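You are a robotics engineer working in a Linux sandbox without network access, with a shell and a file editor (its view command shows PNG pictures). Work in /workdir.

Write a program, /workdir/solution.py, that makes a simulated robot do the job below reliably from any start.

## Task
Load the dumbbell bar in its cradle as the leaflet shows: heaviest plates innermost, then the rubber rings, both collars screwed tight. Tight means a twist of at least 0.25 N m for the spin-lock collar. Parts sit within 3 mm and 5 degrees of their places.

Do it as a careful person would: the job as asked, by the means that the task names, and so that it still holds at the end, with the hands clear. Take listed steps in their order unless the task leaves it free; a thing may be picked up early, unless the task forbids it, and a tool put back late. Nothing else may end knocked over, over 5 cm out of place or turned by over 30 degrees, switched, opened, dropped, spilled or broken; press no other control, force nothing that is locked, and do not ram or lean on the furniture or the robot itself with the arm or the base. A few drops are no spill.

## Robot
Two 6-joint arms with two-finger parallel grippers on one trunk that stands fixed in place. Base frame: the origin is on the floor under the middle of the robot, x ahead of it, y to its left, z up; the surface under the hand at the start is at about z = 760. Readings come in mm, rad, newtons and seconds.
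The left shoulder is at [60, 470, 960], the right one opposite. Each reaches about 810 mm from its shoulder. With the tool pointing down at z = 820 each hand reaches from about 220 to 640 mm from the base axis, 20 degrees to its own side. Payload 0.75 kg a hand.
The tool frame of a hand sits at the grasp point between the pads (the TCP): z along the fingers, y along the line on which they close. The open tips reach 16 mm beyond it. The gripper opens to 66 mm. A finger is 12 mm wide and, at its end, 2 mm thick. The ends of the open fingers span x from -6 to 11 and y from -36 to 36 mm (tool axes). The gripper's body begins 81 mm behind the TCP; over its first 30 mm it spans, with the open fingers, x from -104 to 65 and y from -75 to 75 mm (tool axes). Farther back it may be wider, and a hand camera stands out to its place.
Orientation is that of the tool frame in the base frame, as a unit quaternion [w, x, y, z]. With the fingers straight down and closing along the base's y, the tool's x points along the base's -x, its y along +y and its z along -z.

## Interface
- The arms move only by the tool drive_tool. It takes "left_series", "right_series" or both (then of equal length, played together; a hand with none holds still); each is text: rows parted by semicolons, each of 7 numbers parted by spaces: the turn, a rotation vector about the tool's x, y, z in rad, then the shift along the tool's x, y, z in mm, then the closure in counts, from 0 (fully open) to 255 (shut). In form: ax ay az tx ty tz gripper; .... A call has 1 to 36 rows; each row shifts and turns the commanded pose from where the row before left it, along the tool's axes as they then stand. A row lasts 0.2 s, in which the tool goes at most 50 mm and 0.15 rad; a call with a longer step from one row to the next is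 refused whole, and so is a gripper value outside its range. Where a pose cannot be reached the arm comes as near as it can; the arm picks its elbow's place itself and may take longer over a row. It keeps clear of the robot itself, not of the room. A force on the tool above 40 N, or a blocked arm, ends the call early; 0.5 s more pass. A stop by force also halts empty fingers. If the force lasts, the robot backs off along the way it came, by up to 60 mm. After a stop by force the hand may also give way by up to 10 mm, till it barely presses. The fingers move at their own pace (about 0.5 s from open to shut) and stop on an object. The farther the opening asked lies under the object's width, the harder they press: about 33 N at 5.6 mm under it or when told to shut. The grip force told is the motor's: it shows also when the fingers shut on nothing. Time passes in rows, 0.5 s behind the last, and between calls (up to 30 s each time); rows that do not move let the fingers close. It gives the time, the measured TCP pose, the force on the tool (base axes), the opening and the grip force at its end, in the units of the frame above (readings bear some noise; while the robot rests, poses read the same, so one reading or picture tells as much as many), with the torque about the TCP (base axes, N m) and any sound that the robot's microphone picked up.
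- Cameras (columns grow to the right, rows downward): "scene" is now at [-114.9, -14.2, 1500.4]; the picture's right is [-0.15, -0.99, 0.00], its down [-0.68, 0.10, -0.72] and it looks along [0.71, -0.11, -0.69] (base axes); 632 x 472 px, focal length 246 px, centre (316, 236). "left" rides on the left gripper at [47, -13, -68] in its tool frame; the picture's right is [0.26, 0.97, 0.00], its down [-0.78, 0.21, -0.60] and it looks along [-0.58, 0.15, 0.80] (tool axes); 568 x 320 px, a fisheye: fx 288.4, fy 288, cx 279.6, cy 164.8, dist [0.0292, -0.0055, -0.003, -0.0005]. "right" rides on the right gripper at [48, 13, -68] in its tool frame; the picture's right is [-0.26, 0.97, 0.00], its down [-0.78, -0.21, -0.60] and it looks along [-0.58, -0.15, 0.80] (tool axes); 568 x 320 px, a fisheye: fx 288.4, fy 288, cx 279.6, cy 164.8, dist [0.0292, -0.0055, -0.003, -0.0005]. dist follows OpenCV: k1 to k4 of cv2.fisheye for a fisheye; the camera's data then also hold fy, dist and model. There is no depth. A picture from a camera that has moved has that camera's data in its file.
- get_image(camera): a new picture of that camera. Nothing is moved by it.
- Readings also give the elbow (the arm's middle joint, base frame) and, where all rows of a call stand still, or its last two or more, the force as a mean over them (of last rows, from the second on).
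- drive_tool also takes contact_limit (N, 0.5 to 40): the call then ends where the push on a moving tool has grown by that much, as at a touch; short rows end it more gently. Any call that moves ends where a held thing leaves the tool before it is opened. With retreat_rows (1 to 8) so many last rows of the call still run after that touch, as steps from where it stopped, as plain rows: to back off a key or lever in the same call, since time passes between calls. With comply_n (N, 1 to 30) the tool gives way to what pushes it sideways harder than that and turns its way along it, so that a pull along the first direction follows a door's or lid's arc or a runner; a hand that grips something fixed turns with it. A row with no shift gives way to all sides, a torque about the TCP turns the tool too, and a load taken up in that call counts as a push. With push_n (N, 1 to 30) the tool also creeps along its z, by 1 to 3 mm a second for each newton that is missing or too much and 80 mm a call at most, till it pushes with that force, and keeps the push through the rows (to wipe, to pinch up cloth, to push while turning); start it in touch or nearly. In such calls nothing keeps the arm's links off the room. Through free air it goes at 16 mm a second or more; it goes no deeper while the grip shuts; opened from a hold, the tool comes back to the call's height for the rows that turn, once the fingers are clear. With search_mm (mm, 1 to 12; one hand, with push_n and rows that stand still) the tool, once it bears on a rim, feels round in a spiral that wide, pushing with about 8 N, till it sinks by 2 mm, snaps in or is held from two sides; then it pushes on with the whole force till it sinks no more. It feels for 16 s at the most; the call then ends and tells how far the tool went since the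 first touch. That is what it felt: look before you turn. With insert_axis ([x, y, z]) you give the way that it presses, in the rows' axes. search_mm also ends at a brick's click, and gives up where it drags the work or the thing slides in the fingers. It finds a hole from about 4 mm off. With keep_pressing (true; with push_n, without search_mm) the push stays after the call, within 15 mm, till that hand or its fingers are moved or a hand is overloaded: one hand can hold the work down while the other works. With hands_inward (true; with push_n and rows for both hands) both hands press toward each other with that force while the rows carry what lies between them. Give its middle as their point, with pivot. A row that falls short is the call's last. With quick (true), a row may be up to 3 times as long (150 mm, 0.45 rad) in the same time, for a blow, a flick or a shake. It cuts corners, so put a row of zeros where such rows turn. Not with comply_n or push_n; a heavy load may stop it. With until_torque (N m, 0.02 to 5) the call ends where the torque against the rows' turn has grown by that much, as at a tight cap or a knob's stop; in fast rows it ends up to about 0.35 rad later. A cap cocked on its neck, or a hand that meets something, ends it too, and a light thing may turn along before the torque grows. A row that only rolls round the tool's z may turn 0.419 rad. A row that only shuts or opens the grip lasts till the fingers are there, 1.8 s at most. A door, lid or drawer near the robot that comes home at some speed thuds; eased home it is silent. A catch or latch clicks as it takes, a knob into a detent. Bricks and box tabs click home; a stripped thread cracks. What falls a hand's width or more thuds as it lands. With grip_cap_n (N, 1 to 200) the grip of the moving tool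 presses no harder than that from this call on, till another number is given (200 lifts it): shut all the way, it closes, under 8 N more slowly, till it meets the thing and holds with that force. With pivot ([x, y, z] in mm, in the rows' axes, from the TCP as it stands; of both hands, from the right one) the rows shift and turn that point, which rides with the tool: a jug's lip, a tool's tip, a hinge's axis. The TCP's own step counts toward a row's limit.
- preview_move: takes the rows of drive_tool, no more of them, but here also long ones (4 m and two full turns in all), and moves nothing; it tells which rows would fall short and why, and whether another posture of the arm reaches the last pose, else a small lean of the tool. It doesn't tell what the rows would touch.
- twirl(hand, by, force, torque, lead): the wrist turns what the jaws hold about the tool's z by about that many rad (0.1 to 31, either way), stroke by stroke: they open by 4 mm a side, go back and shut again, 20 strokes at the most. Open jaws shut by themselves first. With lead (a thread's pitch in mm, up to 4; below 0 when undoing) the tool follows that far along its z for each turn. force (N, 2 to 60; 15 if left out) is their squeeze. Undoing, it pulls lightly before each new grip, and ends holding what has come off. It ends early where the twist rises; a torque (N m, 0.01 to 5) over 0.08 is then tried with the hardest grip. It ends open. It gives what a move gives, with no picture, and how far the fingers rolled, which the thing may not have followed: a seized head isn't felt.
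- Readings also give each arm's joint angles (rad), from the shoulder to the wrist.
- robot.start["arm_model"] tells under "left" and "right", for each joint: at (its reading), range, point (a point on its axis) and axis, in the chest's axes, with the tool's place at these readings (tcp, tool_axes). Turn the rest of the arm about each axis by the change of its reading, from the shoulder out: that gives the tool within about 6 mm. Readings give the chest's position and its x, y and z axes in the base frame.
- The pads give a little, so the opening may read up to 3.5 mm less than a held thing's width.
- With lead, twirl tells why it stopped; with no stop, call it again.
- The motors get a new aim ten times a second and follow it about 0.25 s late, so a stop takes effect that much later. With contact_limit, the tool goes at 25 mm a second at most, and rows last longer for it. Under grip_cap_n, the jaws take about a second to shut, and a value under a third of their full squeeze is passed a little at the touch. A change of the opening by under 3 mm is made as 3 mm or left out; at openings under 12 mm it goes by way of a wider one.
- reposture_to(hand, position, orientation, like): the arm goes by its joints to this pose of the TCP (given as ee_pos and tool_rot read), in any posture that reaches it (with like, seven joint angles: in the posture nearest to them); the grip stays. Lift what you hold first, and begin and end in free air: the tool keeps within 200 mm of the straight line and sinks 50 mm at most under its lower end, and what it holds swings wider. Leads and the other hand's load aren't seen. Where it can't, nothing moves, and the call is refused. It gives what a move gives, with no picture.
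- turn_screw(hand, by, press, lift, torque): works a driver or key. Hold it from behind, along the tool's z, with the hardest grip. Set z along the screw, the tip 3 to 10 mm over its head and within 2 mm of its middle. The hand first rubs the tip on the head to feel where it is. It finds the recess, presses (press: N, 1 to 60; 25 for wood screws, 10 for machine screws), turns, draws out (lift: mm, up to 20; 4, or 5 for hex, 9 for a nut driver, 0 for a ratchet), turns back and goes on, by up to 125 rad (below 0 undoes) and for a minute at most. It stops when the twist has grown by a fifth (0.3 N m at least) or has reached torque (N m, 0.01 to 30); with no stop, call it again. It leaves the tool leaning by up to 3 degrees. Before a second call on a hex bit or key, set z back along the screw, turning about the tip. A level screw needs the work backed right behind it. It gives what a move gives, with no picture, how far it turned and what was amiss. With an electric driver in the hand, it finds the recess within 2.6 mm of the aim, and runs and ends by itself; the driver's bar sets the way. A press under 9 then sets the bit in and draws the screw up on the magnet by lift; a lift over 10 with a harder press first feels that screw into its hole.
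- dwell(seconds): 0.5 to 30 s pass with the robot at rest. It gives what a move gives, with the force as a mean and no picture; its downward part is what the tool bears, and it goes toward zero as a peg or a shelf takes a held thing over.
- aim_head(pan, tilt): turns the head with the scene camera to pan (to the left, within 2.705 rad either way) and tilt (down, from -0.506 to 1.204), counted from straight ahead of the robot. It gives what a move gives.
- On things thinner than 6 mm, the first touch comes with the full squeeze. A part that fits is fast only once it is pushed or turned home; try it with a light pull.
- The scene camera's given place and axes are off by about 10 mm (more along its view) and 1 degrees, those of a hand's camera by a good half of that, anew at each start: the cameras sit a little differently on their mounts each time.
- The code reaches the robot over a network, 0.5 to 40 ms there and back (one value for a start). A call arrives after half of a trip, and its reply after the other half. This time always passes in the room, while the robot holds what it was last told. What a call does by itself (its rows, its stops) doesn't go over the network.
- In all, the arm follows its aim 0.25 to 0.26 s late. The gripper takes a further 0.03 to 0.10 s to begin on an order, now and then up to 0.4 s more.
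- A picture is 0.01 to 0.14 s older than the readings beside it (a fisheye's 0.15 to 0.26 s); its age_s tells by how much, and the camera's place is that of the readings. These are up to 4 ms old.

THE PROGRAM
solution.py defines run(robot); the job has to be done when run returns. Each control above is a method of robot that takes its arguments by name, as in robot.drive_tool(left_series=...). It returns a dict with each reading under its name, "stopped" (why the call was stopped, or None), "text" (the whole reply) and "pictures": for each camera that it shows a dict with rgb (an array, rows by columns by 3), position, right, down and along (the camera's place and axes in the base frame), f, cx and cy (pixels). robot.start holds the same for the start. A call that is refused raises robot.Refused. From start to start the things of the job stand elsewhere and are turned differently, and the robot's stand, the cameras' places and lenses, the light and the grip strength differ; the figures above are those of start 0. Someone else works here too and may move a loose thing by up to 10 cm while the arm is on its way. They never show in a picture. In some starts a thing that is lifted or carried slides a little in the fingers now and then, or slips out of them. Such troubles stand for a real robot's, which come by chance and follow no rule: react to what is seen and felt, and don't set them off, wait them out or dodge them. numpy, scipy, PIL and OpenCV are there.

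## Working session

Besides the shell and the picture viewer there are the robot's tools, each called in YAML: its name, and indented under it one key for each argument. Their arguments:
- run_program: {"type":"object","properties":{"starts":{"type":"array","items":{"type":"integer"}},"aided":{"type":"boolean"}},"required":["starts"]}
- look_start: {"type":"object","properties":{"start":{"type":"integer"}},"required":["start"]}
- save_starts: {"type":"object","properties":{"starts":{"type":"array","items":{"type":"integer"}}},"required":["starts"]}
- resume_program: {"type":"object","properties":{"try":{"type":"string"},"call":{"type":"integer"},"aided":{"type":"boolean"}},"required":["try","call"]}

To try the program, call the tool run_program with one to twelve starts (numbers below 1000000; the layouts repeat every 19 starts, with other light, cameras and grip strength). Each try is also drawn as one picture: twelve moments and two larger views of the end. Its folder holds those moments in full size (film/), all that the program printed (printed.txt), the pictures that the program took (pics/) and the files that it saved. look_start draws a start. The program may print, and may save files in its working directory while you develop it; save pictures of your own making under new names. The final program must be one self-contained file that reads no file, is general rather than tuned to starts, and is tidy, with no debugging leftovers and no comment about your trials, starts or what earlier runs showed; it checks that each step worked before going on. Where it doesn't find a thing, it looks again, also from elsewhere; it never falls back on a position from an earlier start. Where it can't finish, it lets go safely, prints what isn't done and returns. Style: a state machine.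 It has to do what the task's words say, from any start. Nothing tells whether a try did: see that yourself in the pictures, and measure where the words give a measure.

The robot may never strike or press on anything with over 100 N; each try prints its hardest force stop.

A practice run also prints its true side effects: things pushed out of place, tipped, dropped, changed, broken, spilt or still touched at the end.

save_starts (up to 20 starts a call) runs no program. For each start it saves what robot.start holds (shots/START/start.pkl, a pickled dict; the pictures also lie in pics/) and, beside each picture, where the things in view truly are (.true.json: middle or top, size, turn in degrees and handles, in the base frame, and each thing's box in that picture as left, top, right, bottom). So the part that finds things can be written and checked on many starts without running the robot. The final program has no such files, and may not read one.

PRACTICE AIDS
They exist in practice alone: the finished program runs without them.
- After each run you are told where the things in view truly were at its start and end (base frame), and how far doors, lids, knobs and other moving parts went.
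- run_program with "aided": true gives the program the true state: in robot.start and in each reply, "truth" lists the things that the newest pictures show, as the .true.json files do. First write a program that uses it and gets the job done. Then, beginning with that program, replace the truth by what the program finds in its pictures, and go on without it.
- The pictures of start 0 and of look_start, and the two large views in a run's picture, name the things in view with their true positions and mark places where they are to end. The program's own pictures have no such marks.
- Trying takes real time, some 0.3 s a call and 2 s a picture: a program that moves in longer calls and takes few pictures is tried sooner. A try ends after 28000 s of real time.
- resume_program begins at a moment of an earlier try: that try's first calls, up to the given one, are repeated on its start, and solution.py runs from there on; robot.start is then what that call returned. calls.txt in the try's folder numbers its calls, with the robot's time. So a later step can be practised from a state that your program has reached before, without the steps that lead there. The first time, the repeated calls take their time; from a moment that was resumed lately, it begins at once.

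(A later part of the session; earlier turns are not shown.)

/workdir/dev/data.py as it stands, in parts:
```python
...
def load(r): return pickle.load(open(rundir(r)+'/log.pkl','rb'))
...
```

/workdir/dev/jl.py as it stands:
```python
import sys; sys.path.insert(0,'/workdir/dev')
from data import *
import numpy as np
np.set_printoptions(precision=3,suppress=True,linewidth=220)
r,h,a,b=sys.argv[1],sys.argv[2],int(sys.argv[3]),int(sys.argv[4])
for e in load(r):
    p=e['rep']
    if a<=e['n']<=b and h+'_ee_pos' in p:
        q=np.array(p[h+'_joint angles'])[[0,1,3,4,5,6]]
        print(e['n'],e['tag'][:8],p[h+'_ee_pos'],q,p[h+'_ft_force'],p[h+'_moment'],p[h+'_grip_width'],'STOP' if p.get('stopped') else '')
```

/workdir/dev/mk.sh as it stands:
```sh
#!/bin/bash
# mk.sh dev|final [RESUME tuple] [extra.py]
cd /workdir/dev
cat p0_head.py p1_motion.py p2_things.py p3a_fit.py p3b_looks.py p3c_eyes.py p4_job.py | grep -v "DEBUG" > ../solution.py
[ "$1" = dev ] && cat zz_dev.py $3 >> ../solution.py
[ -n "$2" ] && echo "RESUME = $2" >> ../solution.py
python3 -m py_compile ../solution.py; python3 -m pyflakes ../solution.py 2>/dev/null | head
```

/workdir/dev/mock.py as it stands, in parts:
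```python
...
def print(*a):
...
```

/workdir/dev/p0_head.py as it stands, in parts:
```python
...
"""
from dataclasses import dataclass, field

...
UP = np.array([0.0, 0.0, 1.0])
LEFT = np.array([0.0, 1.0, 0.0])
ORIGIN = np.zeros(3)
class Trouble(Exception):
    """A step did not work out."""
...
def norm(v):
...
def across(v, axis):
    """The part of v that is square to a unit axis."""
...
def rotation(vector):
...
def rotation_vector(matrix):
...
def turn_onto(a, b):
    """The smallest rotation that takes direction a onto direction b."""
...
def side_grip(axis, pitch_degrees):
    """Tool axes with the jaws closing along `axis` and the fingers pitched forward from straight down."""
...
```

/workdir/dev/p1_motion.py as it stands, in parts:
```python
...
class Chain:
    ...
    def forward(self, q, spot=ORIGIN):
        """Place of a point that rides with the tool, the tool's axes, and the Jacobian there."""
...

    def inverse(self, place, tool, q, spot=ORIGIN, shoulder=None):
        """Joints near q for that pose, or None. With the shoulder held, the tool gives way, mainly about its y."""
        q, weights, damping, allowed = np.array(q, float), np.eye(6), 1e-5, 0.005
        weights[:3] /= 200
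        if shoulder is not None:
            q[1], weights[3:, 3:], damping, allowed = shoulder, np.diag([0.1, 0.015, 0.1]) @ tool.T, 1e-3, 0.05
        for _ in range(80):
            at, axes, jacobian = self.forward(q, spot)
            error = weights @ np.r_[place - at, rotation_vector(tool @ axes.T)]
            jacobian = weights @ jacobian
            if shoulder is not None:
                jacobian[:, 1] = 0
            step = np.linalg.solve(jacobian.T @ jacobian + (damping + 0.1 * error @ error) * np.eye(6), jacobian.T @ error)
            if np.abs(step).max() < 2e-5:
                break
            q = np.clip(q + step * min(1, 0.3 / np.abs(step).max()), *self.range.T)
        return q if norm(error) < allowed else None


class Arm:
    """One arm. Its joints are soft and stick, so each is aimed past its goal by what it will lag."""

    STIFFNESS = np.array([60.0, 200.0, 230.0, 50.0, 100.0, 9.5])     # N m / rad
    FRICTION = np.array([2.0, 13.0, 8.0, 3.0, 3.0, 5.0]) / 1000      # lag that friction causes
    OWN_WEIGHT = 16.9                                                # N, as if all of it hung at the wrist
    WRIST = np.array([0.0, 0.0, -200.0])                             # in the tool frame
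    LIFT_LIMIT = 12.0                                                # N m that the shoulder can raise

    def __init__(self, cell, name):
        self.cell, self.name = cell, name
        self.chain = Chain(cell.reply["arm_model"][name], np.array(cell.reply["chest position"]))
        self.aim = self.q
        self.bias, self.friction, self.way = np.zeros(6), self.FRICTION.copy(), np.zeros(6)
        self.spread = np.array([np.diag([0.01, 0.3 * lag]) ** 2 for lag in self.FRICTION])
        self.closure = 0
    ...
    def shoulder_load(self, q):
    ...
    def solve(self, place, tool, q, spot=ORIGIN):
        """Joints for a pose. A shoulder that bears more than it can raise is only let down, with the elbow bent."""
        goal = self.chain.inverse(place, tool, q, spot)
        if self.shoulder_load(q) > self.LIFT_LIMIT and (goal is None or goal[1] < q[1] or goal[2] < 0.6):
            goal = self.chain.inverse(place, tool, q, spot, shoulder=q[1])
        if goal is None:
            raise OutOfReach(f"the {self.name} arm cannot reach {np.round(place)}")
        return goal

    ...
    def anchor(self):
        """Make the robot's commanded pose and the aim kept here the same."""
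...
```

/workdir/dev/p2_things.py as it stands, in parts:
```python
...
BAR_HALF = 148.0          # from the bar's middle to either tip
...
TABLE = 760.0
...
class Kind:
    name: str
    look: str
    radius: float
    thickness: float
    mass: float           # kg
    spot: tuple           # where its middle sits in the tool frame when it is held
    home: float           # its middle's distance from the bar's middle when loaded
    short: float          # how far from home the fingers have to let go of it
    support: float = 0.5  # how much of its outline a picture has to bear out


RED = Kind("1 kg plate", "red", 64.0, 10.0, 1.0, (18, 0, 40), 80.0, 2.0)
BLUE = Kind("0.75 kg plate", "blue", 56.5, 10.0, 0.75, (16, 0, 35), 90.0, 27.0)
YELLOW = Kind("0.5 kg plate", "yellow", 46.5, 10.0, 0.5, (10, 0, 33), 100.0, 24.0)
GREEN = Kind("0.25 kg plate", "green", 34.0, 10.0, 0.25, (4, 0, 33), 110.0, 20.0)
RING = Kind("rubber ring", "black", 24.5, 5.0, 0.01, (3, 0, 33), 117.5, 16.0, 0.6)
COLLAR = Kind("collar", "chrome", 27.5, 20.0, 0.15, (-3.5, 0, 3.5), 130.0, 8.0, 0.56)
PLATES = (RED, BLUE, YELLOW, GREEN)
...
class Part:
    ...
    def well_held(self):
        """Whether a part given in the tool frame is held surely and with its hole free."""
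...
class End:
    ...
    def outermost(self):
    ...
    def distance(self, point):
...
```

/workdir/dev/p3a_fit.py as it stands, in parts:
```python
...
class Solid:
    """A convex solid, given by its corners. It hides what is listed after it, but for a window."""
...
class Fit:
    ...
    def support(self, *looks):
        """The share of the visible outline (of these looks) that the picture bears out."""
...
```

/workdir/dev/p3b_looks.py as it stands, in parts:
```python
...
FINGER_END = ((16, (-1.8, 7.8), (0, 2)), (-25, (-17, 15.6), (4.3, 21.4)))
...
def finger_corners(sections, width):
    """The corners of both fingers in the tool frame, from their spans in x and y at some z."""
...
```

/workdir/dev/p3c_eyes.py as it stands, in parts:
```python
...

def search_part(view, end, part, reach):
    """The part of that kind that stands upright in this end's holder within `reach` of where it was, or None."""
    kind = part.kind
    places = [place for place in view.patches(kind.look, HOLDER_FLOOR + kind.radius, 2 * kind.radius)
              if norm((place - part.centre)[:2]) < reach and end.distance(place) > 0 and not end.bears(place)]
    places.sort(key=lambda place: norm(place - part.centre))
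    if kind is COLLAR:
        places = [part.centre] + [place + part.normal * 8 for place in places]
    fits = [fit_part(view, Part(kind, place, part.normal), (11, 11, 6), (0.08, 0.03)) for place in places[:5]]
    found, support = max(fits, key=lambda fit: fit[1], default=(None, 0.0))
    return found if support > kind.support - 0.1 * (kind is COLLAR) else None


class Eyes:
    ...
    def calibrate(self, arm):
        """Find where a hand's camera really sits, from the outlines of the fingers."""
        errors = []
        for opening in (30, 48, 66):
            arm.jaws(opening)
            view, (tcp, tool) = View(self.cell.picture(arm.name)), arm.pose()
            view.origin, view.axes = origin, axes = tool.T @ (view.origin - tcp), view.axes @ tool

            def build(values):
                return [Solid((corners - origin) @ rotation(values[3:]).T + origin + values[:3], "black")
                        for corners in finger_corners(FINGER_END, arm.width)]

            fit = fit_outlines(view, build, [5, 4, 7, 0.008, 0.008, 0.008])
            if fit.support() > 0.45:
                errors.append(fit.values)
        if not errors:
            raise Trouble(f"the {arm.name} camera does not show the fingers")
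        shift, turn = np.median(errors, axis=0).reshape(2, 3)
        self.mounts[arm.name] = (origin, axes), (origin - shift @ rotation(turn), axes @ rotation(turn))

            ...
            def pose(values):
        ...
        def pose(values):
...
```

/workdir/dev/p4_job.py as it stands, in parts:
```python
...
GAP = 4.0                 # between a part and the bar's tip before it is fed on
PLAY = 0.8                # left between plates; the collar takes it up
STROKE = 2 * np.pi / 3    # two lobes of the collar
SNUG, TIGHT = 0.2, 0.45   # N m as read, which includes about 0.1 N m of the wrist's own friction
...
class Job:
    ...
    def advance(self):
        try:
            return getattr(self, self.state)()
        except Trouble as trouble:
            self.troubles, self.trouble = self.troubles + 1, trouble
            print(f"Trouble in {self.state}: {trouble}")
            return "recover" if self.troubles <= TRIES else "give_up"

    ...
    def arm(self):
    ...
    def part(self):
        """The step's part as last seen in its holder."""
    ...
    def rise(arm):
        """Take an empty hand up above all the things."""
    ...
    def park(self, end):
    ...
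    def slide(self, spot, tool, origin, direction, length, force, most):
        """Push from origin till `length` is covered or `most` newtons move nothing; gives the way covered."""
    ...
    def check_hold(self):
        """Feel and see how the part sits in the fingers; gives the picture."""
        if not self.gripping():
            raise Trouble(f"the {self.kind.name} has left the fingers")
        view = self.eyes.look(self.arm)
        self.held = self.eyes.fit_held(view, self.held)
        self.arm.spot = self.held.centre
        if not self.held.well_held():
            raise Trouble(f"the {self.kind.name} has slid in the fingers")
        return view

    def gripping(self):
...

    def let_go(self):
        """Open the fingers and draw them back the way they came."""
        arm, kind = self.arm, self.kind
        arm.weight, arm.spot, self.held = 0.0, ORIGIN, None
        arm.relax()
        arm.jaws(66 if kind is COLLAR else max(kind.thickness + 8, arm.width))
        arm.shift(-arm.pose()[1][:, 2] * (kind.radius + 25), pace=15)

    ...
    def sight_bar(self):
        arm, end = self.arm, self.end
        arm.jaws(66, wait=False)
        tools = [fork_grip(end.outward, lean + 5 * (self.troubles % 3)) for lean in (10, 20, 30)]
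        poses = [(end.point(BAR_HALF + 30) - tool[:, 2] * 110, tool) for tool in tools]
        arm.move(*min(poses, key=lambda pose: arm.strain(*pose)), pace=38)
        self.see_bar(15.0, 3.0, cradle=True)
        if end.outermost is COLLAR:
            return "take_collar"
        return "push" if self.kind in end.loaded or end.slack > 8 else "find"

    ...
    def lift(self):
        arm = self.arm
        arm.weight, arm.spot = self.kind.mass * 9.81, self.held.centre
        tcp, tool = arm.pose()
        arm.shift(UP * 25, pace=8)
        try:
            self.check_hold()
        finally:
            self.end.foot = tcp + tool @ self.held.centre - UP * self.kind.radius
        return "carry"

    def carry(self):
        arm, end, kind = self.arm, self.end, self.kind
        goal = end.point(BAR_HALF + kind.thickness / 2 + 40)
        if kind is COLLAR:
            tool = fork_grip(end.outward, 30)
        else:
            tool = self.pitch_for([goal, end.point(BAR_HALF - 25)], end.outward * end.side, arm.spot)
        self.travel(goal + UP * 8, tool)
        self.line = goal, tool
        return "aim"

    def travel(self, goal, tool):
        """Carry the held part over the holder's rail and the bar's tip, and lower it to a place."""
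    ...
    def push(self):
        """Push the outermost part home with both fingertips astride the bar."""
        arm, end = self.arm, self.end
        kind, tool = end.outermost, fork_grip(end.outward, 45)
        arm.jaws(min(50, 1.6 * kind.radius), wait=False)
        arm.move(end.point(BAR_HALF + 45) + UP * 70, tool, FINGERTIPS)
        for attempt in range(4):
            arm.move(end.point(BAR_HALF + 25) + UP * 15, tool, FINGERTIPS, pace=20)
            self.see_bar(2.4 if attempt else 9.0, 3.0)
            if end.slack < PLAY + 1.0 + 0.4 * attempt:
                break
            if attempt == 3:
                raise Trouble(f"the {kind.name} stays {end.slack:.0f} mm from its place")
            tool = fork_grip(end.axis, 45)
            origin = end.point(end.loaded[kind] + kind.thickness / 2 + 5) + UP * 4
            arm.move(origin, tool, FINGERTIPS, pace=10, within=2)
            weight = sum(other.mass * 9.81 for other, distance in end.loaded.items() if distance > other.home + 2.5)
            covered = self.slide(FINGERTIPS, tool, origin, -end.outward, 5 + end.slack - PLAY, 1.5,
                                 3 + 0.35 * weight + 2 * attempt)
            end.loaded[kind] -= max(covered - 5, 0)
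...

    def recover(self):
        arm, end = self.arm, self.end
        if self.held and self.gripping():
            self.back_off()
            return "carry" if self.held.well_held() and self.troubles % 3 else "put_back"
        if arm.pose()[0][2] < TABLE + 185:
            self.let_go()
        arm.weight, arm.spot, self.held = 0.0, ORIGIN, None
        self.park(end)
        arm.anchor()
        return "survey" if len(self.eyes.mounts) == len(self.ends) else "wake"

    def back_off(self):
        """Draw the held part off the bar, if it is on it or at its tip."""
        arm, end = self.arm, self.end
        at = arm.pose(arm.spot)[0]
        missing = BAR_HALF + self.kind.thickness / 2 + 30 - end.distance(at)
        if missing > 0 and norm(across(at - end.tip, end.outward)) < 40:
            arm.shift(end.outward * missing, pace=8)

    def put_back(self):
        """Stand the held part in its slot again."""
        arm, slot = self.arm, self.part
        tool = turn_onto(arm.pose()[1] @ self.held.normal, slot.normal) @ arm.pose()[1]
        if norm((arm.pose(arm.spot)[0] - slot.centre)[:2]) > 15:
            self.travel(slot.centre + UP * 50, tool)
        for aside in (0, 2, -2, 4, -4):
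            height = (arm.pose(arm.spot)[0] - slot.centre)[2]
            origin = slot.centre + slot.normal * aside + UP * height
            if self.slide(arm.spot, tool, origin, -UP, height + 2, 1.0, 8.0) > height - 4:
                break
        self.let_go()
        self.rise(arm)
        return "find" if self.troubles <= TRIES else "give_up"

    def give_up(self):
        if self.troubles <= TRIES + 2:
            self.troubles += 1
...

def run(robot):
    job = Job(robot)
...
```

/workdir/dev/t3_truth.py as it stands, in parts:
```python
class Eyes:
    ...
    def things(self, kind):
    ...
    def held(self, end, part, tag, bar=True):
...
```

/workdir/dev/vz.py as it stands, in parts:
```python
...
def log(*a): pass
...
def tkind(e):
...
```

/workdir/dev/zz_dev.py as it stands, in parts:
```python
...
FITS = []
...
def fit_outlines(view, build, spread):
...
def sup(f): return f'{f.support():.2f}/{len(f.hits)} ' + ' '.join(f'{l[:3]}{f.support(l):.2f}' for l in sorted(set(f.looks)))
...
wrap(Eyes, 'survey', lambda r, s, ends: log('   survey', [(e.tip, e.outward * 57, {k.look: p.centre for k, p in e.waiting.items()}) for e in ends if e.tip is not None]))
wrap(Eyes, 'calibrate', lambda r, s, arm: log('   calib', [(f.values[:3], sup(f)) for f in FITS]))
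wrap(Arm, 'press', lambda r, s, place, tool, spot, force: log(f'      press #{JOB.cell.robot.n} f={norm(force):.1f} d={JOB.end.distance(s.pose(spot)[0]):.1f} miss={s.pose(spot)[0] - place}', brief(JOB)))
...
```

```bash
cd /workdir; python3 dev/jl.py 025_start11 right 82 110 | cut -c1-170;  python3 dev/jl.py 025_start11 right 196 212 | cut -c1-170; cat dev/mock.py
```

```text
82 grasp 1  [297.9, -49.3, 878.7] [ 1.283  0.442  1.705 -0.745  0.925  1.723] [0.7, 0.8, 1.2] [-0.05, 0.05, 0.01] 37.9 
83 grasp 1  [298.2, -50.7, 879.5] [ 1.283  0.443  1.7   -0.744  0.937  1.723] [-1.8, -7.2, -0.1] [0.15, 0.0, 0.12] 37.9 
84 grasp 1  [297.9, -49.8, 880.0] [ 1.283  0.443  1.698 -0.744  0.937  1.735] [0.3, -1.4, -0.9] [0.11, -0.07, -0.01] 10.2 
85 lift 1 k [296.3, -48.0, 904.8] [ 1.29   0.405  1.67  -0.721  0.99   1.686] [0.6, 2.3, -16.1] [0.19, -0.04, 0.15] 9.9 
87 carry 1  [307.4, -49.2, 973.8] [ 1.19   0.354  1.429 -0.401  1.225  1.312] [0.9, 1.2, -14.9] [0.13, -0.18, 0.1] 9.9 
88 carry 1  [465.7, -17.1, 978.7] [ 1.063  0.627  1.154 -0.892  1.047  1.417] [-7.1, -10.9, -10.7] [-0.09, 0.26, -0.18] 9.9 
89 carry 1  [459.6, -12.5, 894.3] [ 1.075  0.728  1.265 -1.     0.925  1.627] [0.5, 1.5, -6.0] [-0.08, 0.25, -0.21] 9.9 
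91 aim 1 kg [453.3, 4.4, 895.7] [ 1.1    0.771  1.173 -0.962  0.976  1.578] [-5.9, -12.5, -7.7] [0.14, 0.09, 0.17] 9.9 
93 aim 1 kg [453.6, 20.6, 896.2] [ 1.114  0.82   1.079 -0.941  1.002  1.543] [-6.0, -13.2, -8.1] [0.09, 0.03, 0.18] 9.9 
94 aim 1 kg [454.0, 21.8, 896.4] [ 1.114  0.822  1.073 -0.939  1.002  1.538] [-6.6, -11.5, -8.4] [0.05, 0.04, 0.05] 9.9 
95 aim 1 kg [454.9, 21.7, 896.2] [ 1.112  0.829  1.063 -0.939  1.009  1.543] [-5.0, -9.8, -8.9] [0.05, 0.09, 0.08] 9.9 
97 thread 1 [456.1, 25.6, 895.8] [ 1.112  0.846  1.026 -0.923  1.019  1.522] [-6.3, -13.5, -9.2] [0.08, 0.06, 0.14] 9.9 
98 thread 1 [454.5, 29.1, 895.5] [ 1.117  0.852  1.018 -0.927  1.019  1.524] [-5.5, -12.2, -8.7] [0.05, 0.21, 0.0] 9.9 
99 thread 1 [454.6, 32.9, 896.0] [ 1.121  0.866  0.991 -0.923  1.03   1.522] [-5.4, -14.4, -8.4] [0.06, 0.03, 0.17] 9.9 
100 thread 1 [454.3, 37.6, 895.6] [ 1.126  0.883  0.96  -0.916  1.038  1.51 ] [-6.4, -14.1, -8.8] [0.06, 0.06, 0.15] 9.9 
101 thread 1 [454.0, 46.3, 895.8] [ 1.131  0.92   0.888 -0.901  1.065  1.48 ] [-6.4, -14.9, -9.3] [0.04, 0.02, 0.14] 9.9 
102 thread 1 [454.2, 54.7, 896.2] [ 1.138  0.96   0.81  -0.885  1.094  1.449] [-6.7, -16.5, -9.5] [0.05, -0.01, 0.13] 9.9 
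103 thread 1 [453.9, 63.6, 896.1] [ 1.145  1.009  0.712 -0.867  1.131  1.412] [-6.7, -18.0, -9.5] [0.06, 0.03, 0.16] 9.9 
104 thread 1 [454.3, 72.0, 896.1] [ 1.15   1.063  0.606 -0.852  1.168  1.372] [-7.5, -18.7, -8.4] [0.05, -0.01, 0.13] 9.9 
105 thread 1 [455.1, 72.5, 896.8] [ 1.148  1.068  0.592 -0.845  1.171  1.367] [1.6, 4.6, -9.0] [-0.12, 0.33, -0.13] 9.9 
106 thread 1 [455.1, 72.6, 895.1] [ 1.147  1.072  0.588 -0.84   1.171  1.361] [-6.2, -10.5, 4.5] [-0.1, -0.08, -0.03] 9.9 
107 thread 1 [454.6, 72.3, 891.0] [ 1.147  1.079  0.588 -0.836  1.171  1.363] [-5.0, -8.5, 0.9] [-0.02, -0.06, 0.03] 17.9 
108 thread 1 [386.2, 70.5, 932.7] [ 1.255  0.887  0.813 -0.846  1.244  1.445] [4.1, 14.1, -0.8] [0.15, 0.07, 0.16] 17.9 
109 thread 1 [387.0, 18.8, 972.4] [ 1.222  0.635  1.14  -0.866  1.175  1.489] [3.6, 12.0, 0.6] [-0.09, 0.05, -0.14] 17.9 
110 push 1 k [475.0, -27.6, 935.1] [ 0.63   0.634  1.243  0.801  0.909 -1.335] [-8.5, -5.9, -0.4] [-0.03, -0.16, -0.15] 49.8 
196 grasp 0. [291.6, 90.8, 870.0] [ 1.41   0.927  0.92  -0.824  1.246  1.686] [0.6, 2.2, 3.0] [-0.13, 0.02, -0.12] 37.9 
197 grasp 0. [291.9, 89.2, 866.0] [ 1.41   0.925  0.937 -0.831  1.236  1.695] [1.3, 15.0, -4.0] [-0.14, -0.05, -0.1] 37.9 
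198 grasp 0. [292.1, 88.5, 866.5] [ 1.408  0.923  0.939 -0.827  1.237  1.695] [0.3, 3.1, -3.3] [0.12, -0.01, 0.11] 37.9 
199 grasp 0. [292.2, 88.4, 867.7] [ 1.408  0.923  0.935 -0.826  1.241  1.695] [-1.0, -0.1, -4.0] [0.13, -0.03, 0.15] 37.9 
200 grasp 0. [291.4, 89.5, 868.0] [ 1.408  0.922  0.935 -0.82   1.237  1.7  ] [1.9, 7.2, -1.5] [0.1, -0.14, 0.04] 9.9 
201 lift 0.7 [292.6, 91.2, 894.7] [ 1.438  0.922  0.909 -0.944  1.302  1.745] [1.6, 12.0, -12.3] [0.13, 0.25, 0.09] 9.9 
203 carry 0. [286.7, 92.0, 959.5] [ 1.484  0.922  0.787 -1.091  1.466  1.691] [0.9, 7.3, -11.7] [0.14, 0.31, 0.19] 9.9 
204 carry 0. [437.9, -24.8, 939.7] [ 1.18   0.913  1.438 -2.019  1.517  2.433] [2.7, 8.5, -13.2] [0.08, 0.2, -0.2] 9.9 
205 carry 0. [446.9, -25.9, 902.8] [ 1.176  0.883  1.445 -1.845  1.325  2.4  ] [0.3, -2.7, 3.8] [0.05, 1.16, 0.24] 9.9 
207 put_back [436.4, -19.5, 939.6] [ 1.192  0.883  1.436 -1.96   1.454  2.412] [-1.6, -4.3, -5.8] [0.01, 0.46, 0.05] 9.9 
208 put_back [270.7, 93.2, 938.4] [ 1.552  1.077  0.887 -1.583  1.588  1.897] [0.0, -14.3, -2.5] [0.02, 0.15, 0.21] 9.9 
209 put_back [277.0, 91.6, 906.8] [ 1.539  1.147  0.866 -1.592  1.588  1.962] [-0.2, -13.4, -3.6] [0.02, 0.37, 0.06] 9.9 
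210 put_back [275.8, 91.1, 901.6] [ 1.543  1.155  0.859 -1.581  1.588  1.969] [0.2, -8.2, -3.8] [0.0, 0.18, 0.24] 9.9 
211 put_back [275.3, 91.6, 893.4] [ 1.543  1.175  0.846 -1.581  1.59   1.979] [-0.9, -13.4, -3.5] [0.04, 0.37, 0.01] 9.9 
212 put_back [275.1, 92.4, 885.5] [ 1.543  1.197  0.829 -1.581  1.59   1.983] [-0.2, -14.9, -2.6] [0.01, 0.36, 0.06] 9.9 
"""kinematic dry run over all layouts: mock.py [starts]"""
import sys,pickle,json,glob; sys.path.insert(0,'/workdir/dev')
DEBUG=None
for f in ('p0_head','p1_motion','p2_things','p3a_fit','p3b_looks','p3c_eyes','p4_job'): exec(compile(open(f'/workdir/dev/{f}.py').read(),f+'.py','exec'))
np.set_printoptions(precision=1,suppress=True,linewidth=220)
class R:
    Refused=RuntimeError
def go(s,seed,putback):
    rng=np.random.default_rng(seed); r=R(); r.start=pickle.load(open(f'/workdir/shots/{s}/start.pkl','rb'))
    T=[t for f in glob.glob(f'/workdir/shots/{s}/pics/*.true.json') for t in json.load(open(f))['things']]
    B=np.array({11:(475,170,850.),13:(475,-80,850.),14:(475,-80,850.),17:(525,-30,850.)}.get(s,(475,70,850.) if s in(1,5,6,7,8,12,18) else (525,20,850.)))
    Q={}; W={}; note={}
    def mx(k,v,tag):
        if v>note.get(k,(-1e9,))[0]: note[k]=(round(float(v),2),tag)
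    Arm.q=property(lambda a: Q.setdefault(a.name,np.array(a.reading('joint angles'))[a.chain.live]).copy())
    Arm.width=property(lambda a: W.get(a.name,66)); Arm.lead=lambda a,q,w: np.zeros(6); Arm.flex=lambda a,q,f,sp: np.zeros(6)
    def send(a,aims,rest=1,**o):
        for q in aims:
            tag=f'{a.name[0]}:{job.state}:{job.kind.look}'
            if q[1]<a.q[1]-2e-3: mx('liftload',a.shoulder_load(a.q),tag)
            mx('step',np.abs(q-a.q).max(),tag); mx('-q4',-q[4],tag); mx('q3',abs(q[3]),tag)
            mx('limit',-np.min(np.r_[q-a.chain.range[:,0],a.chain.range[:,1]-q]),tag)
            Q[a.name]=q.copy(); a.aim=q
            if job.held and job.state in('thread',) and job.kind is not COLLAR:
                t=a.pose()[1]; mx('pitchdev',np.degrees(norm(rotation_vector(t@job.line[1].T))),tag); mx('normdev',np.degrees(norm(np.cross(t[:,1],job.line[1][:,1]))),tag)
            if job.held and job.kind is not COLLAR: mx('pitch',np.degrees(np.arccos(-a.pose()[1][2,2])),tag)
    Arm.send=send; Arm.anchor=lambda a: None; Cell.call=lambda *a,**k: None
    def jaws(a,o,wait=True): W[a.name]=o if o else (50 if job.kind is COLLAR else job.kind.thickness)
    Arm.jaws=jaws; Arm.roll=lambda a,q,angle,f: 0.5
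    err={h:rng.normal(size=3)*0.04 for h in('left','right')}; off={h:rng.normal(size=3)*4 for h in err}
    def E(a): t=a.pose()[1]; return t@np.cross(err[a.name],[0,0,200.])+off[a.name]+rng.normal(size=3), rotation(t@err[a.name]).T
    def true(end,k):
        name={RING:'rubber ring',COLLAR:'spin-lock collar'}.get(k,'change plate')
        c=[t for t in T if t['name']==name and abs(t['size'][0]-2*k.radius)<2 and (t['centre'][1]-B[1])*end.side>0]
        if c: return np.array(c[0]['centre'])
        i=([BLUE,GREEN,RING,RED,COLLAR,YELLOW] if end.side>0 else [BLUE,RING,GREEN,RED,COLLAR,YELLOW]).index(k)
        return np.array([B[0]-170,B[1]+end.side*(85+46*i),769+k.radius])
    def survey(e,ends):
        h=rng.normal(size=3)*[20,10,3]
        for end in ends:
            end.outward=end.axis=np.array([0,end.side,0.]); end.rough=B+h+end.outward*BAR_HALF; end.tip=end.rough+end.offset
            end.note_row([Part(k,true(end,k)+h,end.outward) for k in PLATES if k not in end.loaded])
    def see(e,end,p,*a): d,t=E(end.arm); return Part(p.kind,true(end,p.kind)-d,t@end.outward)
    def bar(v,end,*a,**k):
        d,t=E(end.arm); end.tip=B+end.outward*BAR_HALF-d; end.axis=t@end.outward
        if end.rough is not None: end.offset,end.rough=end.tip-end.rough,None
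        if end.outermost is COLLAR and job.state=='screw': end.loaded[COLLAR]=130
        return Fit(None,0,np.ones(99,bool),np.array([end.outermost.look if end.loaded else '']*99))
    Eyes.survey=survey; Eyes.find=Eyes.refine=see; Eyes.look=lambda *a: None; Eyes.fit_held=staticmethod(lambda v,h: h); Eyes.fit_bar=staticmethod(bar)
    Eyes.calibrate=lambda e,a: e.mounts.update({a.name:0})
    job=Job(r); done=set()
    while job.state:
        job.state=job.advance()
        if putback and job.state=='thread' and (job.end.side,job.kind) not in done: done.add((job.end.side,job.kind)); job.troubles=3; job.state='recover'
    print(s,seed,' '.join(f'{k}={v[0]}({v[1]})' for k,v in note.items() if v[0]>dict(liftload=12.05,step=.5,q3=1.45,limit=-.1,pitchdev=9,normdev=1.5,pitch=58)[k] ) if 0 else ' '.join(f'{k}={v[0]}({v[1]})' for k,v in note.items() if v[0]>{'liftload':12.1,'step':.5,'q3':2.1,'limit':-.1,'pitchdev':9,'normdev':1.5,'pitch':58,'-q4':-.3}[k]))
_p=print
def print(*a):
    if not str(a[0]).startswith('Done'): _p(*a)
pb=int(sys.argv[1]); n=int(sys.argv[2])
for s in map(int,sys.argv[3:]):
    for seed in range(n): go(s,seed+s*100,pb)
```

```bash
cd /workdir/dev; cat > ld.py <<'E'
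import sys,re; sys.path.insert(0,'/workdir/dev')
from vz import *
S=pickle.load(open('/workdir/shots/0/start.pkl','rb'))
class C: reply=S
A={h:Arm(C,h) for h in('left','right')}
out=[]
for d in sorted(glob.glob('/workdir/runs/0*')):
    if int(os.path.basename(d)[:3])<12 or not os.path.exists(d+'/log.pkl'): continue
    last={}
    for e in pickle.load(open(d+'/log.pkl','rb')):
        p=e['rep']
        if 'left_ee_pos' not in p: continue
        for h,a in A.items():
            q=np.array(p[h+'_joint angles'])[a.chain.live]; k=tkind(e)
            if h in last and h+'_series' in e['args'] and k and 6<p[h+'_grip_width']<12:
                a.weight,a.spot=k.mass*9.81,np.array(k.spot,float); q0=last[h]
                if a.shoulder_load(q0)>10.8 and (q[1]<q0[1]-0.004 or p.get('stopped')): out.append((a.shoulder_load(q0),a.shoulder_load(q),q[1]-q0[1],os.path.basename(d),e['n'],e['tag'],h,p.get('stopped') and 'STOP',p[h+'_ft_force']))
            last[h]=q
for o in sorted(out)[-32:]: print('%.2f %.2f %.3f'%o[:3],*o[3:])
E
python3 ld.py
```

```text
11.76 11.74 -0.099 017_start13 138 carry 0.75 kg plate left None [1.7, -3.6, -11.2]
11.76 11.75 -0.101 025_start13 162 carry 0.75 kg plate left None [1.7, -1.9, -12.3]
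11.76 11.76 -0.042 025_start13 160 lift 0.75 kg plate left None [0.9, -2.4, -12.8]
11.78 11.62 -0.082 025_start2 218 carry 0.75 kg plate right None [3.7, 3.3, -5.6]
11.79 11.78 -0.070 025_start2 217 carry 0.75 kg plate right None [1.3, 2.9, -11.7]
11.79 11.79 -0.033 025_start2 215 lift 0.75 kg plate right None [3.0, 6.0, -13.2]
11.79 11.81 -0.031 025_start5 193 lift 0.75 kg plate right None [0.2, 2.4, -11.8]
11.80 11.41 -0.101 025_start5 196 carry 0.75 kg plate right None [5.9, 8.7, -8.3]
11.81 11.80 -0.082 025_start5 195 carry 0.75 kg plate right None [0.1, 2.5, -13.1]
11.86 11.62 -0.077 025_start1 199 carry 0.75 kg plate right None [2.9, 1.7, -6.5]
11.87 11.88 -0.037 025_start14 138 lift 0.75 kg plate left None [1.5, -1.4, -13.0]
11.87 11.89 -0.034 025_start1 196 lift 0.75 kg plate right None [0.4, 2.4, -12.2]
11.88 11.90 -0.090 025_start14 140 carry 0.75 kg plate left None [0.5, -1.3, -12.8]
11.89 11.86 -0.082 025_start1 198 carry 0.75 kg plate right None [0.8, 2.6, -12.1]
11.90 11.83 -0.056 025_start14 141 carry 0.75 kg plate left None [-4.7, 6.4, -7.7]
12.00 12.01 -0.038 025_start11 85 lift 1 kg plate right None [0.6, 2.3, -16.1]
12.01 12.39 -0.051 025_start11 87 carry 1 kg plate right None [0.9, 1.2, -14.9]
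12.42 12.45 -0.030 025_start11 205 carry 0.75 kg plate right None [0.3, -2.7, 3.8]
13.42 9.24 -0.459 025_start6 191 put_back 1 kg plate right None [3.1, 8.1, -10.8]
13.44 9.12 -0.474 025_start6 142 put_back 1 kg plate right None [2.5, 8.2, -10.3]
13.46 9.17 -0.492 025_start6 101 put_back 1 kg plate right None [3.5, 9.4, -10.4]
13.61 13.55 -0.006 017_start11 263 carry 0.75 kg plate right STOP [-4.3, -15.7, -7.6]
13.71 13.61 -0.022 017_start11 261 carry 0.75 kg plate right STOP [-3.6, -13.0, -6.8]
13.80 13.77 -0.005 025_start11 232 put_back 0.75 kg plate right None [0.4, 14.4, -8.1]
13.84 13.73 -0.008 025_start11 279 put_back 0.75 kg plate right None [1.0, 15.2, -7.4]
13.95 12.42 -0.009 025_start11 204 carry 0.75 kg plate right None [2.7, 8.5, -13.2]
14.09 13.73 -0.007 017_start11 259 carry 0.75 kg plate right STOP [-3.7, -14.1, -7.3]
14.11 14.10 0.001 018_start11 225 ex 0.75 kg plate right STOP [-0.8, -4.6, -5.5]
14.12 14.10 -0.005 017_start11 241 put_back 0.75 kg plate right None [4.3, 16.9, 2.5]
14.14 14.19 -0.009 017_start11 224 put_back 0.75 kg plate right None [2.1, 8.4, -5.1]
14.16 13.61 -0.039 017_start11 221 carry 0.75 kg plate right STOP [-2.8, -14.3, -3.5]
14.16 14.14 -0.005 017_start11 228 put_back 0.75 kg plate right None [0.8, 10.0, -5.7]
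```

```bash
cd /workdir/dev; mkdir -p old6; cp p*.py zz_dev.py old6/; cat > k1.py <<'E'
from vz import *
np.set_printoptions(precision=2)
S=pickle.load(open('/workdir/shots/11/start.pkl','rb'))
class C: reply=S
a=Arm(C,'right'); a.weight,a.spot=7.36,np.array(BLUE.spot,float)
for nm,pl in (('slot',[308,85,825]),('slot up',[308,85,923]),('mid',[390,31,923]),('over',[475,-23,923]),('goal',[475,-23,858]),('gap',[475,13,850]),('in',[475,47,850])):
    s=''
    for p in (0,10,20,30,40,50,60,70):
        q=a.chain.inverse(np.array(pl,float),side_grip(LEFT,p),a.chain.zero,a.spot)
        s+=f' | {p}: '+('   --  --  -- ' if q is None else f'{q[1]:.2f} {q[2]:.2f} {a.shoulder_load(q):.1f}')
    print(f'{nm:8}',s)
E
python3 k1.py
```

```text
slot      | 0:    --  --  --  | 10:    --  --  --  | 20: 1.00 0.64 14.3 | 30: 0.94 0.80 14.1 | 40: 0.93 0.90 13.9 | 50: 0.94 0.97 13.8 | 60: 0.98 1.00 13.7 | 70: 1.05 1.00 13.6
slot up   | 0:    --  --  --  | 10:    --  --  --  | 20:    --  --  --  | 30: 0.93 0.49 14.1 | 40: 0.86 0.71 13.9 | 50: 0.83 0.84 13.8 | 60: 0.84 0.93 13.7 | 70: 0.88 0.99 13.6
mid       | 0:    --  --  --  | 10:    --  --  --  | 20: 0.89 0.53 14.0 | 30: 0.76 0.82 13.6 | 40: 0.70 1.00 13.4 | 50: 0.68 1.13 13.1 | 60: 0.69 1.23 13.0 | 70: 0.72 1.29 12.8
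over      | 0:    --  --  --  | 10:    --  --  --  | 20: 0.90 0.51 14.1 | 30: 0.73 0.87 13.6 | 40: 0.65 1.08 13.3 | 50: 0.62 1.24 13.0 | 60: 0.61 1.36 12.7 | 70: 0.64 1.44 12.5
goal      | 0:    --  --  --  | 10:    --  --  --  | 20: 0.87 0.77 14.1 | 30: 0.77 1.02 13.6 | 40: 0.72 1.19 13.3 | 50: 0.70 1.31 13.0 | 60: 0.72 1.40 12.7 | 70: 0.77 1.46 12.5
gap       | 0:    --  --  --  | 10:    --  --  --  | 20:    --  --  --  | 30: 0.93 0.74 14.4 | 40: 0.85 0.96 14.0 | 50: 0.83 1.11 13.7 | 60: 0.84 1.20 13.5 | 70: 0.88 1.26 13.3
in        | 0:    --  --  --  | 10:    --  --  --  | 20:    --  --  --  | 30:    --  --  --  | 40: 1.02 0.63 14.7 | 50: 0.96 0.84 14.4 | 60: 0.96 0.96 14.2 | 70: 0.99 1.03 14.0
```

```bash
cd /workdir/dev; python3 - <<'E'
import re
def sub(f,a,b):
    s=open(f).read(); assert s.count(a)==1,(f,a,s.count(a)); open(f,'w').write(s.replace(a,b))
# calibration
sub('p3c_eyes.py','''def search_part(''','''def fit_mount(view, width, depth):
    """By how much the fingers seem shifted and turned to a camera that sits about `depth` off along its view."""
    guess = np.r_[view.axes[2] * depth, ORIGIN]

    def build(values):
        shift, turn = (guess + values).reshape(2, 3)
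        return [Solid((corners - view.origin) @ rotation(turn).T + view.origin + shift, "black")
                for corners in finger_corners(FINGER_END, width)]

    fit = fit_outlines(view, build, [4, 4, 4, 0.006, 0.006, 0.006])
    fit.values += guess
    return fit


def search_part(''')
sub('p3c_eyes.py','''            view.origin, view.axes = origin, axes = tool.T @ (view.origin - tcp), view.axes @ tool

            def build(values):
                return [Solid((corners - origin) @ rotation(values[3:]).T + origin + values[:3], "black")
                        for corners in finger_corners(FINGER_END, arm.width)]

            fit = fit_outlines(view, build, [5, 4, 7, 0.008, 0.008, 0.008])
            if fit.support() > 0.45:
''','''            view.origin, view.axes = origin, axes = tool.T @ (view.origin - tcp), view.axes @ tool
            fit = max((fit_mount(view, arm.width, depth) for depth in range(-27, 28, 9)), key=lambda fit: fit.merit)
            if fit.support() > 0.52:
''')
sub('zz_dev.py',"log('   calib', [(f.values[:3], sup(f)) for f in FITS]))","log('   calib', [(f.values[:3], sup(f)) for f in [max(FITS[i:i + 7], key=lambda f: f.merit) for i in range(0, len(FITS), 7)]]))")
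# IK
sub('p1_motion.py','''        """Joints near q for that pose, or None. With the shoulder held, the tool gives way, mainly about its y."""
        q, weights, damping, allowed = np.array(q, float), np.eye(6), 1e-5, 0.005
        weights[:3] /= 200
        if shoulder is not None:
            q[1], weights[3:, 3:], damping, allowed = shoulder, np.diag([0.1, 0.015, 0.1]) @ tool.T, 1e-3, 0.05
        for _ in range(80):
            at, axes, jacobian = self.forward(q, spot)
            error = weights @ np.r_[place - at, rotation_vector(tool @ axes.T)]
            jacobian = weights @ jacobian
            if shoulder is not None:
                jacobian[:, 1] = 0
            step = np.linalg.solve(jacobian.T @ jacobian + (damping + 0.1 * error @ error) * np.eye(6), jacobian.T @ error)
            if np.abs(step).max() < 2e-5:
                break
            q = np.clip(q + step * min(1, 0.3 / np.abs(step).max()), *self.range.T)
        return q if norm(error) < allowed else None
''','''        """Joints near q for that pose, or None.

        A laden arm keeps its shoulder from rising and its elbow bent; the tool then gives way, mainly about its y.
        """
        q, (low, high), weights, damping, allowed = np.array(q, float), self.range.T.copy(), np.eye(6), 1e-5, 0.005
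        weights[:3] /= 200
        if laden:
            low[1:3], weights[3:, 3:] = (q[1], min(q[2], 0.45)), np.diag([0.1, 0.015, 0.1]) @ tool.T
            damping, allowed = 3e-4, 0.05
        for _ in range(80):
            at, axes, jacobian = self.forward(q, spot)
            error = weights @ np.r_[place - at, rotation_vector(tool @ axes.T)]
            jacobian, stiffness = weights @ jacobian, (damping + 0.1 * error @ error) * np.eye(6)
            step = np.linalg.solve(jacobian.T @ jacobian + stiffness, jacobian.T @ error)
            jacobian[:, (q <= low) & (step < 0)] = 0
            step = np.linalg.solve(jacobian.T @ jacobian + stiffness, jacobian.T @ error)
            if np.abs(step).max() < 2e-5:
                break
            q = np.clip(q + step * min(1, 0.3 / np.abs(step).max()), low, high)
        return q if norm(error) < allowed else None
''')
sub('p1_motion.py','def inverse(self, place, tool, q, spot=ORIGIN, shoulder=None):','def inverse(self, place, tool, q, spot=ORIGIN, laden=False):')
sub('p1_motion.py','''        """Joints for a pose. A shoulder that bears more than it can raise is only let down, with the elbow bent."""
        goal = self.chain.inverse(place, tool, q, spot)
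        if self.shoulder_load(q) > self.LIFT_LIMIT and (goal is None or goal[1] < q[1] or goal[2] < 0.6):
            goal = self.chain.inverse(place, tool, q, spot, shoulder=q[1])
''','''        """Joints for a pose. A shoulder that bears more than it can raise is only let down."""
        goal = self.chain.inverse(place, tool, q, spot, laden=self.shoulder_load(q) > self.LIFT_LIMIT)
''')
sub('p1_motion.py','LIFT_LIMIT = 12.0 ','LIFT_LIMIT = 12.2 ')
E
sed -i "s/'pitch':58/'pitch':52/" mock.py; time python3 mock.py 0 3 0 1 11 13 17
```

```text
0 0 
0 1 
0 2 
1 100 
1 101 
1 102 
11 1100 
Trouble in carry: the right arm cannot reach [404.  28. 923.]
Trouble in carry: the right arm cannot reach [404.  28. 923.]
Trouble in carry: the right arm cannot reach [404.  28. 923.]
Trouble in carry: the right arm cannot reach [368.  49. 923.]
Trouble in carry: the right arm cannot reach [368.  49. 923.]
Trouble in carry: the right arm cannot reach [368.  49. 923.]
11 1101 pitchdev=15.84(r:thread:blue)
Trouble in carry: the right arm cannot reach [352.  50. 923.]
Trouble in carry: the right arm cannot reach [352.  50. 923.]
Trouble in carry: the right arm cannot reach [352.  50. 923.]
Trouble in carry: the right arm cannot reach [351.  49. 923.]
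Trouble in carry: the right arm cannot reach [351.  49. 923.]
Trouble in carry: the right arm cannot reach [351.  49. 923.]
Trouble in carry: the right arm cannot reach [333.  61. 923.]
Stopped, as the right arm cannot reach [333.  61. 923.]. Not done: right 0.75 kg plate, left 0.5 kg plate, right 0.5 kg plate, left 0.25 kg plate, right 0.25 kg plate, left rubber ring, right rubber ring, left collar, right collar
11 1102 
13 1300 
13 1301 
13 1302 
17 1700 
17 1701 
17 1702 
real	1m4.071s
user	1m4.168s
sys	0m0.068s
```

```bash
cd /workdir/dev; sed -i 's/min(q\[2\], 0.45))/min(q[2], 0.25))/' p1_motion.py; sed -i "s/mx('-q4',-q\[4\],tag);/mx('-q4',-q[4],tag); mx('-q2',-q[2],tag);/; s/'-q4':-.3}/'-q4':-.3,'-q2':-.45}/" mock.py; export OMP_NUM_THREADS=1 OPENBLAS_NUM_THREADS=1; time python3 mock.py 0 16 11 2>&1 | uniq | cut -c1-200
```

```text
11 1100 
11 1101 -q2=-0.42(r:carry:blue) pitchdev=14.92(r:thread:blue)
11 1102 -q2=-0.34(r:carry:blue) pitchdev=15.9(r:thread:blue)
11 1103 liftload=12.17(r:lift:red) -q2=-0.25(r:carry:blue) pitchdev=18.55(r:thread:blue)
11 1104 -q2=-0.42(r:carry:blue) pitchdev=13.09(r:thread:blue)
11 1105 -q2=-0.37(r:carry:blue) pitchdev=13.99(r:thread:blue)
11 1106 -q4=-0.28(r:push:green) pitchdev=14.07(r:thread:blue)
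11 1107 -q2=-0.39(r:carry:blue) pitchdev=14.07(r:thread:blue)
11 1108 -q2=-0.4(r:carry:blue) pitchdev=16.37(r:thread:blue)
11 1109 -q2=-0.42(r:carry:blue) pitchdev=9.48(r:thread:blue)
11 1110 pitchdev=10.54(r:thread:blue)
11 1111 -q2=-0.4(r:carry:blue) pitchdev=14.06(r:thread:blue)
11 1112 pitchdev=11.25(r:thread:blue)
11 1113 -q2=-0.39(r:carry:blue) pitchdev=13.08(r:thread:blue)
11 1114 pitchdev=10.83(r:thread:blue)
11 1115 -q2=-0.37(r:carry:blue) pitchdev=12.87(r:thread:blue)
real	1m15.413s
user	1m15.331s
sys	0m0.066s
```

```bash
cd /workdir/dev; python3 - <<'E'
def sub(f,a,b):
    s=open(f).read(); assert s.count(a)==1,(f,a,s.count(a)); open(f,'w').write(s.replace(a,b))
sub('p1_motion.py','min(q[2], 0.25))','min(q[2], 0.18))')
sub('p0_head.py','from dataclasses','from contextlib import suppress\nfrom dataclasses')
sub('p2_things.py','''    support: float = 0.5 ''','''    play: float           # how far from home it is left; the collar closes the stack up
    support: float = 0.5 ''')
sub('p2_things.py','80.0, 2.0)','80.0, 2.0, 0.8)')
sub('p2_things.py','90.0, 27.0)','90.0, 27.0, 4.0)')
sub('p2_things.py','100.0, 24.0)','100.0, 24.0, 4.5)')
sub('p2_things.py','110.0, 20.0)','110.0, 20.0, 5.0)')
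sub('p2_things.py','117.5, 16.0, 0.6)','117.5, 16.0, 5.5, 0.6)')
sub('p2_things.py','130.0, 8.0, 0.56)','130.0, 8.0, 0.0, 0.56)')
f='p4_job.py'
sub(f,'PLAY = 0.8                # left between plates; the collar takes it up\n','')
sub(f,'end.slack < PLAY + 1.0','end.slack < kind.play + 1.0')
sub(f,'5 + end.slack - PLAY','5 + end.slack - kind.play')
sub(f,'if distance > other.home + 2.5)','if distance > other.home + other.play + 1.7)')
sub(f,'''        return "push" if self.kind in end.loaded or end.slack > 8 else "find"''','''        return "push" if end.loaded and (self.kind in end.loaded or end.slack > end.outermost.play + 6) else "find"''')
sub(f,'''        except Trouble as trouble:
''','''        except (Trouble, np.linalg.LinAlgError, cv2.error) as trouble:
''')
sub(f,'''        if not self.held.well_held():
            raise Trouble(f"the {self.kind.name} has slid in the fingers")
        return view
''','''        return view
''')
sub(f,'''            self.end.foot = tcp + tool @ self.held.centre - UP * self.kind.radius
''','''            self.end.foot = tcp + tool @ self.held.centre - UP * self.kind.radius
        if not self.held.well_held():
            raise Trouble(f"the {self.kind.name} has slid in the fingers")
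''')
sub(f,'self.travel(goal + UP * 8, tool)','self.travel(goal + UP * (8, -2, -10)[self.troubles % 3], tool)')
s=open(f).read(); i=s.index('    def recover(self):'); j=s.index('def run(robot)')
s=s[:i]+'''    def recover(self):
        if self.holding():
            self.back_off()
            return "put_back" if self.over_slot() or self.troubles % 3 == 0 else "carry"
        self.withdraw()
        self.arm.anchor()
        return "survey" if len(self.eyes.mounts) == len(self.ends) else "wake"

    def put_back(self):
        """Stand the held part in its slot again."""
        arm, slot = self.arm, self.part
        tool = turn_onto(arm.pose()[1] @ self.held.normal, slot.normal) @ arm.pose()[1]
        if not self.over_slot():
            self.travel(slot.centre + UP * 50, tool)
        for aside in (0, 2, -2, 4, -4):
            height = (arm.pose(arm.spot)[0] - slot.centre)[2]
            origin = slot.centre + slot.normal * aside + UP * height
            if self.slide(arm.spot, tool, origin, -UP, height + 2, 1.0, 8.0) > height - 4:
                break
        self.let_go()
        self.rise(arm)
        return "find"

    def give_up(self):
        """Let go safely: a held part goes back into its slot, or else down onto what is under it."""
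        for action in (self.back_off, self.put_back, self.set_down):
            with suppress(Trouble):
                if self.holding():
                    action()
        with suppress(Trouble):
            self.withdraw()
        print(f"Stopped, as {self.trouble}. Not done: "
              + ", ".join(f"{end.arm.name} {kind.name}" for end, kind in self.steps))
        return None


'''+s[j:]
open(f,'w').write(s)
sub(f,'''    def let_go(self):''','''    def holding(self):
        return self.held is not None and self.gripping()

    def over_slot(self):
        return norm((self.arm.pose(self.arm.spot)[0] - self.part.centre)[:2]) < 25

    def back_off(self):
        """Draw the held part off the bar, if it is on it or at its tip."""
        arm, end = self.arm, self.end
        at = arm.pose(arm.spot)[0]
        missing = BAR_HALF + self.kind.thickness / 2 + 30 - end.distance(at)
        if missing > 0 and norm(across(at - end.tip, end.outward)) < 40:
            arm.shift(end.outward * missing, pace=8)

    def set_down(self):
        at, tool = self.arm.pose(self.arm.spot)
        self.slide(self.arm.spot, tool, at, -UP, at[2] - TABLE, 1.0, 8.0)
        self.let_go()

    def withdraw(self):
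        """Take the hand, which carries nothing, away from the things."""
        arm = self.arm
        if arm.pose()[0][2] < TABLE + 185:
            self.let_go()
        arm.weight, arm.spot, self.held = 0.0, ORIGIN, None
        self.park(self.end)

    def let_go(self):''')
E
export OMP_NUM_THREADS=1 OPENBLAS_NUM_THREADS=1; python3 mock.py 1 1 0 11 13 17 2>&1 | uniq | cut -c1-200; ./mk.sh dev
```

```text
0 0 liftload=12.19(r:put_back:blue) step=0.77(r:put_back:red)
Trouble in put_back: the right arm cannot reach [288.  83. 928.]
Trouble in recover: the right arm cannot reach [288.  83. 928.]
Stopped, as the right arm cannot reach [288.  83. 928.]. Not done: right 0.75 kg plate, left 0.5 kg plate, right 0.5 kg plate, left 0.25 kg plate, right 0.25 kg plate, left rubber ring, right rubber r
11 1100 -q2=-0.2(r:put_back:blue)
13 1300 liftload=12.19(l:put_back:red)
17 1700 liftload=12.19(l:put_back:red) step=0.68(r:put_back:red)
```

```bash
cd /workdir/dev; export OMP_NUM_THREADS=1 OPENBLAS_NUM_THREADS=1; sed "s/        job.state=job.advance()/        job.state=job.advance(); job.kind is BLUE and job.end.side<0 and _p(job.state,job.troubles,job.arm.pose(job.arm.spot)[0],np.round(job.arm.q,2).tolist())/" mock.py > mock2.py; python3 mock2.py 1 1 11 2>&1 | cut -c1-200
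```

```text
sight_bar 0 [ 300. -400. 1060.] [0.28, -0.36, 1.94, 0.0, 1.56, 0.28]
find 0 [475.8 -60.  940. ] [0.69, 0.7, 0.95, 0.28, 1.28, -0.94]
grasp 0 [216.3  31.5 960. ] [1.32, 0.53, 1.14, -0.14, 1.36, 0.9]
lift 0 [288.5  81.  850.2] [1.37, 0.91, 0.93, -0.64, 1.23, 1.55]
carry 0 [291.   80.1 836.8] [1.33, 0.91, 0.81, -0.5, 1.34, 1.41]
aim 0 [476.9 -37.5 848.1] [0.86, 0.91, 0.71, -0.2, 1.36, 0.89]
thread 0 [466.8   9.8 838.6] [1.0, 0.91, 0.81, -0.47, 1.18, 1.11]
put_back 3 [458.8 -16.6 838.8] [0.93, 0.91, 0.75, -0.26, 1.31, 0.95]
Trouble in put_back: the right arm cannot reach [288.  83. 928.]
recover 4 [304.3  81.5 847.8] [1.22, 1.06, 0.55, -0.19, 1.48, 1.21]
Trouble in recover: the right arm cannot reach [288.  83. 928.]
recover 5 [304.3  81.5 847.8] [1.22, 1.06, 0.55, -0.19, 1.48, 1.21]
Trouble in recover: the right arm cannot reach [288.  83. 928.]
recover 6 [304.3  81.5 847.8] [1.22, 1.06, 0.55, -0.19, 1.48, 1.21]
Trouble in recover: the right arm cannot reach [288.  83. 928.]
give_up 7 [304.3  81.5 847.8] [1.22, 1.06, 0.55, -0.19, 1.48, 1.21]
Stopped, as the right arm cannot reach [288.  83. 928.]. Not done: right 0.75 kg plate, left 0.5 kg plate, right 0.5 kg plate, left 0.25 kg plate, right 0.25 kg plate, left rubber ring, right rubber r
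None 7 [304.3  81.5 847.8] [1.22, 1.06, 0.55, -0.19, 1.48, 1.21]
11 1100 -q2=-0.2(r:put_back:blue)
```

```bash
cd /workdir/dev; python3 - <<'E'
def sub(f,a,b):
    s=open(f).read(); assert s.count(a)==1,(f,a,s.count(a)); open(f,'w').write(s.replace(a,b))
f='p1_motion.py'
sub(f,'spot=ORIGIN, laden=False):','spot=ORIGIN, shoulder=None):')
sub(f,'A laden arm keeps its shoulder from rising and its elbow bent; the tool then gives way, mainly about its y.','Given a least shoulder angle, the tool gives way (mainly about its y) to keep that and a bent elbow.')
sub(f,'''        if laden:
            low[1:3], weights[3:, 3:] = (q[1], min(q[2], 0.18))''','''        if shoulder is not None:
            low[1:3], weights[3:, 3:] = (shoulder, min(q[2], 0.18))''')
sub(f,'damping, allowed = 3e-4, 0.05','damping, allowed = 3e-4, 0.02')
sub(f,'''        goal = self.chain.inverse(place, tool, q, spot, laden=self.shoulder_load(q) > self.LIFT_LIMIT)
''','''        laden = self.shoulder_load(q) > self.LIFT_LIMIT
        goal = None if laden else self.chain.inverse(place, tool, q, spot)
        if goal is None or goal[2] < 0.18:
            goal = self.chain.inverse(place, tool, q, spot, shoulder=q[1] if laden else self.chain.range[1, 0])
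''')
E
export OMP_NUM_THREADS=1 OPENBLAS_NUM_THREADS=1; (python3 mock.py 1 2 0 11 13 17 2>&1 | uniq | cut -c1-200) & python3 mock.py 0 2 1 3 11 14 17 2>&1 | uniq | cut -c1-200 > /tmp/m2; wait; cat /tmp/m2
```

```text
0 0 liftload=12.19(r:put_back:blue) step=0.77(r:put_back:red)
0 1 liftload=12.2(r:put_back:red) step=0.79(r:put_back:red)
11 1100 liftload=12.19(r:put_back:yellow) step=0.71(r:put_back:yellow) -q4=-0.24(l:put_back:yellow) -q2=-0.2(r:put_back:blue) pitchdev=9.82(r:thread:blue)
11 1101 liftload=12.19(r:recover:yellow) -q4=-0.23(l:put_back:yellow) -q2=-0.2(r:put_back:blue) limit=-0.08(r:put_back:blue) pitchdev=11.39(r:thread:blue)
13 1300 liftload=12.19(l:put_back:red)
13 1301 liftload=12.19(l:put_back:red) step=0.71(l:put_back:red)
17 1700 liftload=12.19(l:put_back:red) step=0.68(r:put_back:red)
17 1701 liftload=12.18(l:put_back:red) step=0.8(l:put_back:red)
1 100 
1 101 
3 300 
3 301 
11 1100 
11 1101 -q2=-0.42(r:carry:blue) pitchdev=14.92(r:thread:blue)
14 1400 liftload=12.19(l:lift:blue)
14 1401 
17 1700 
17 1701 
```

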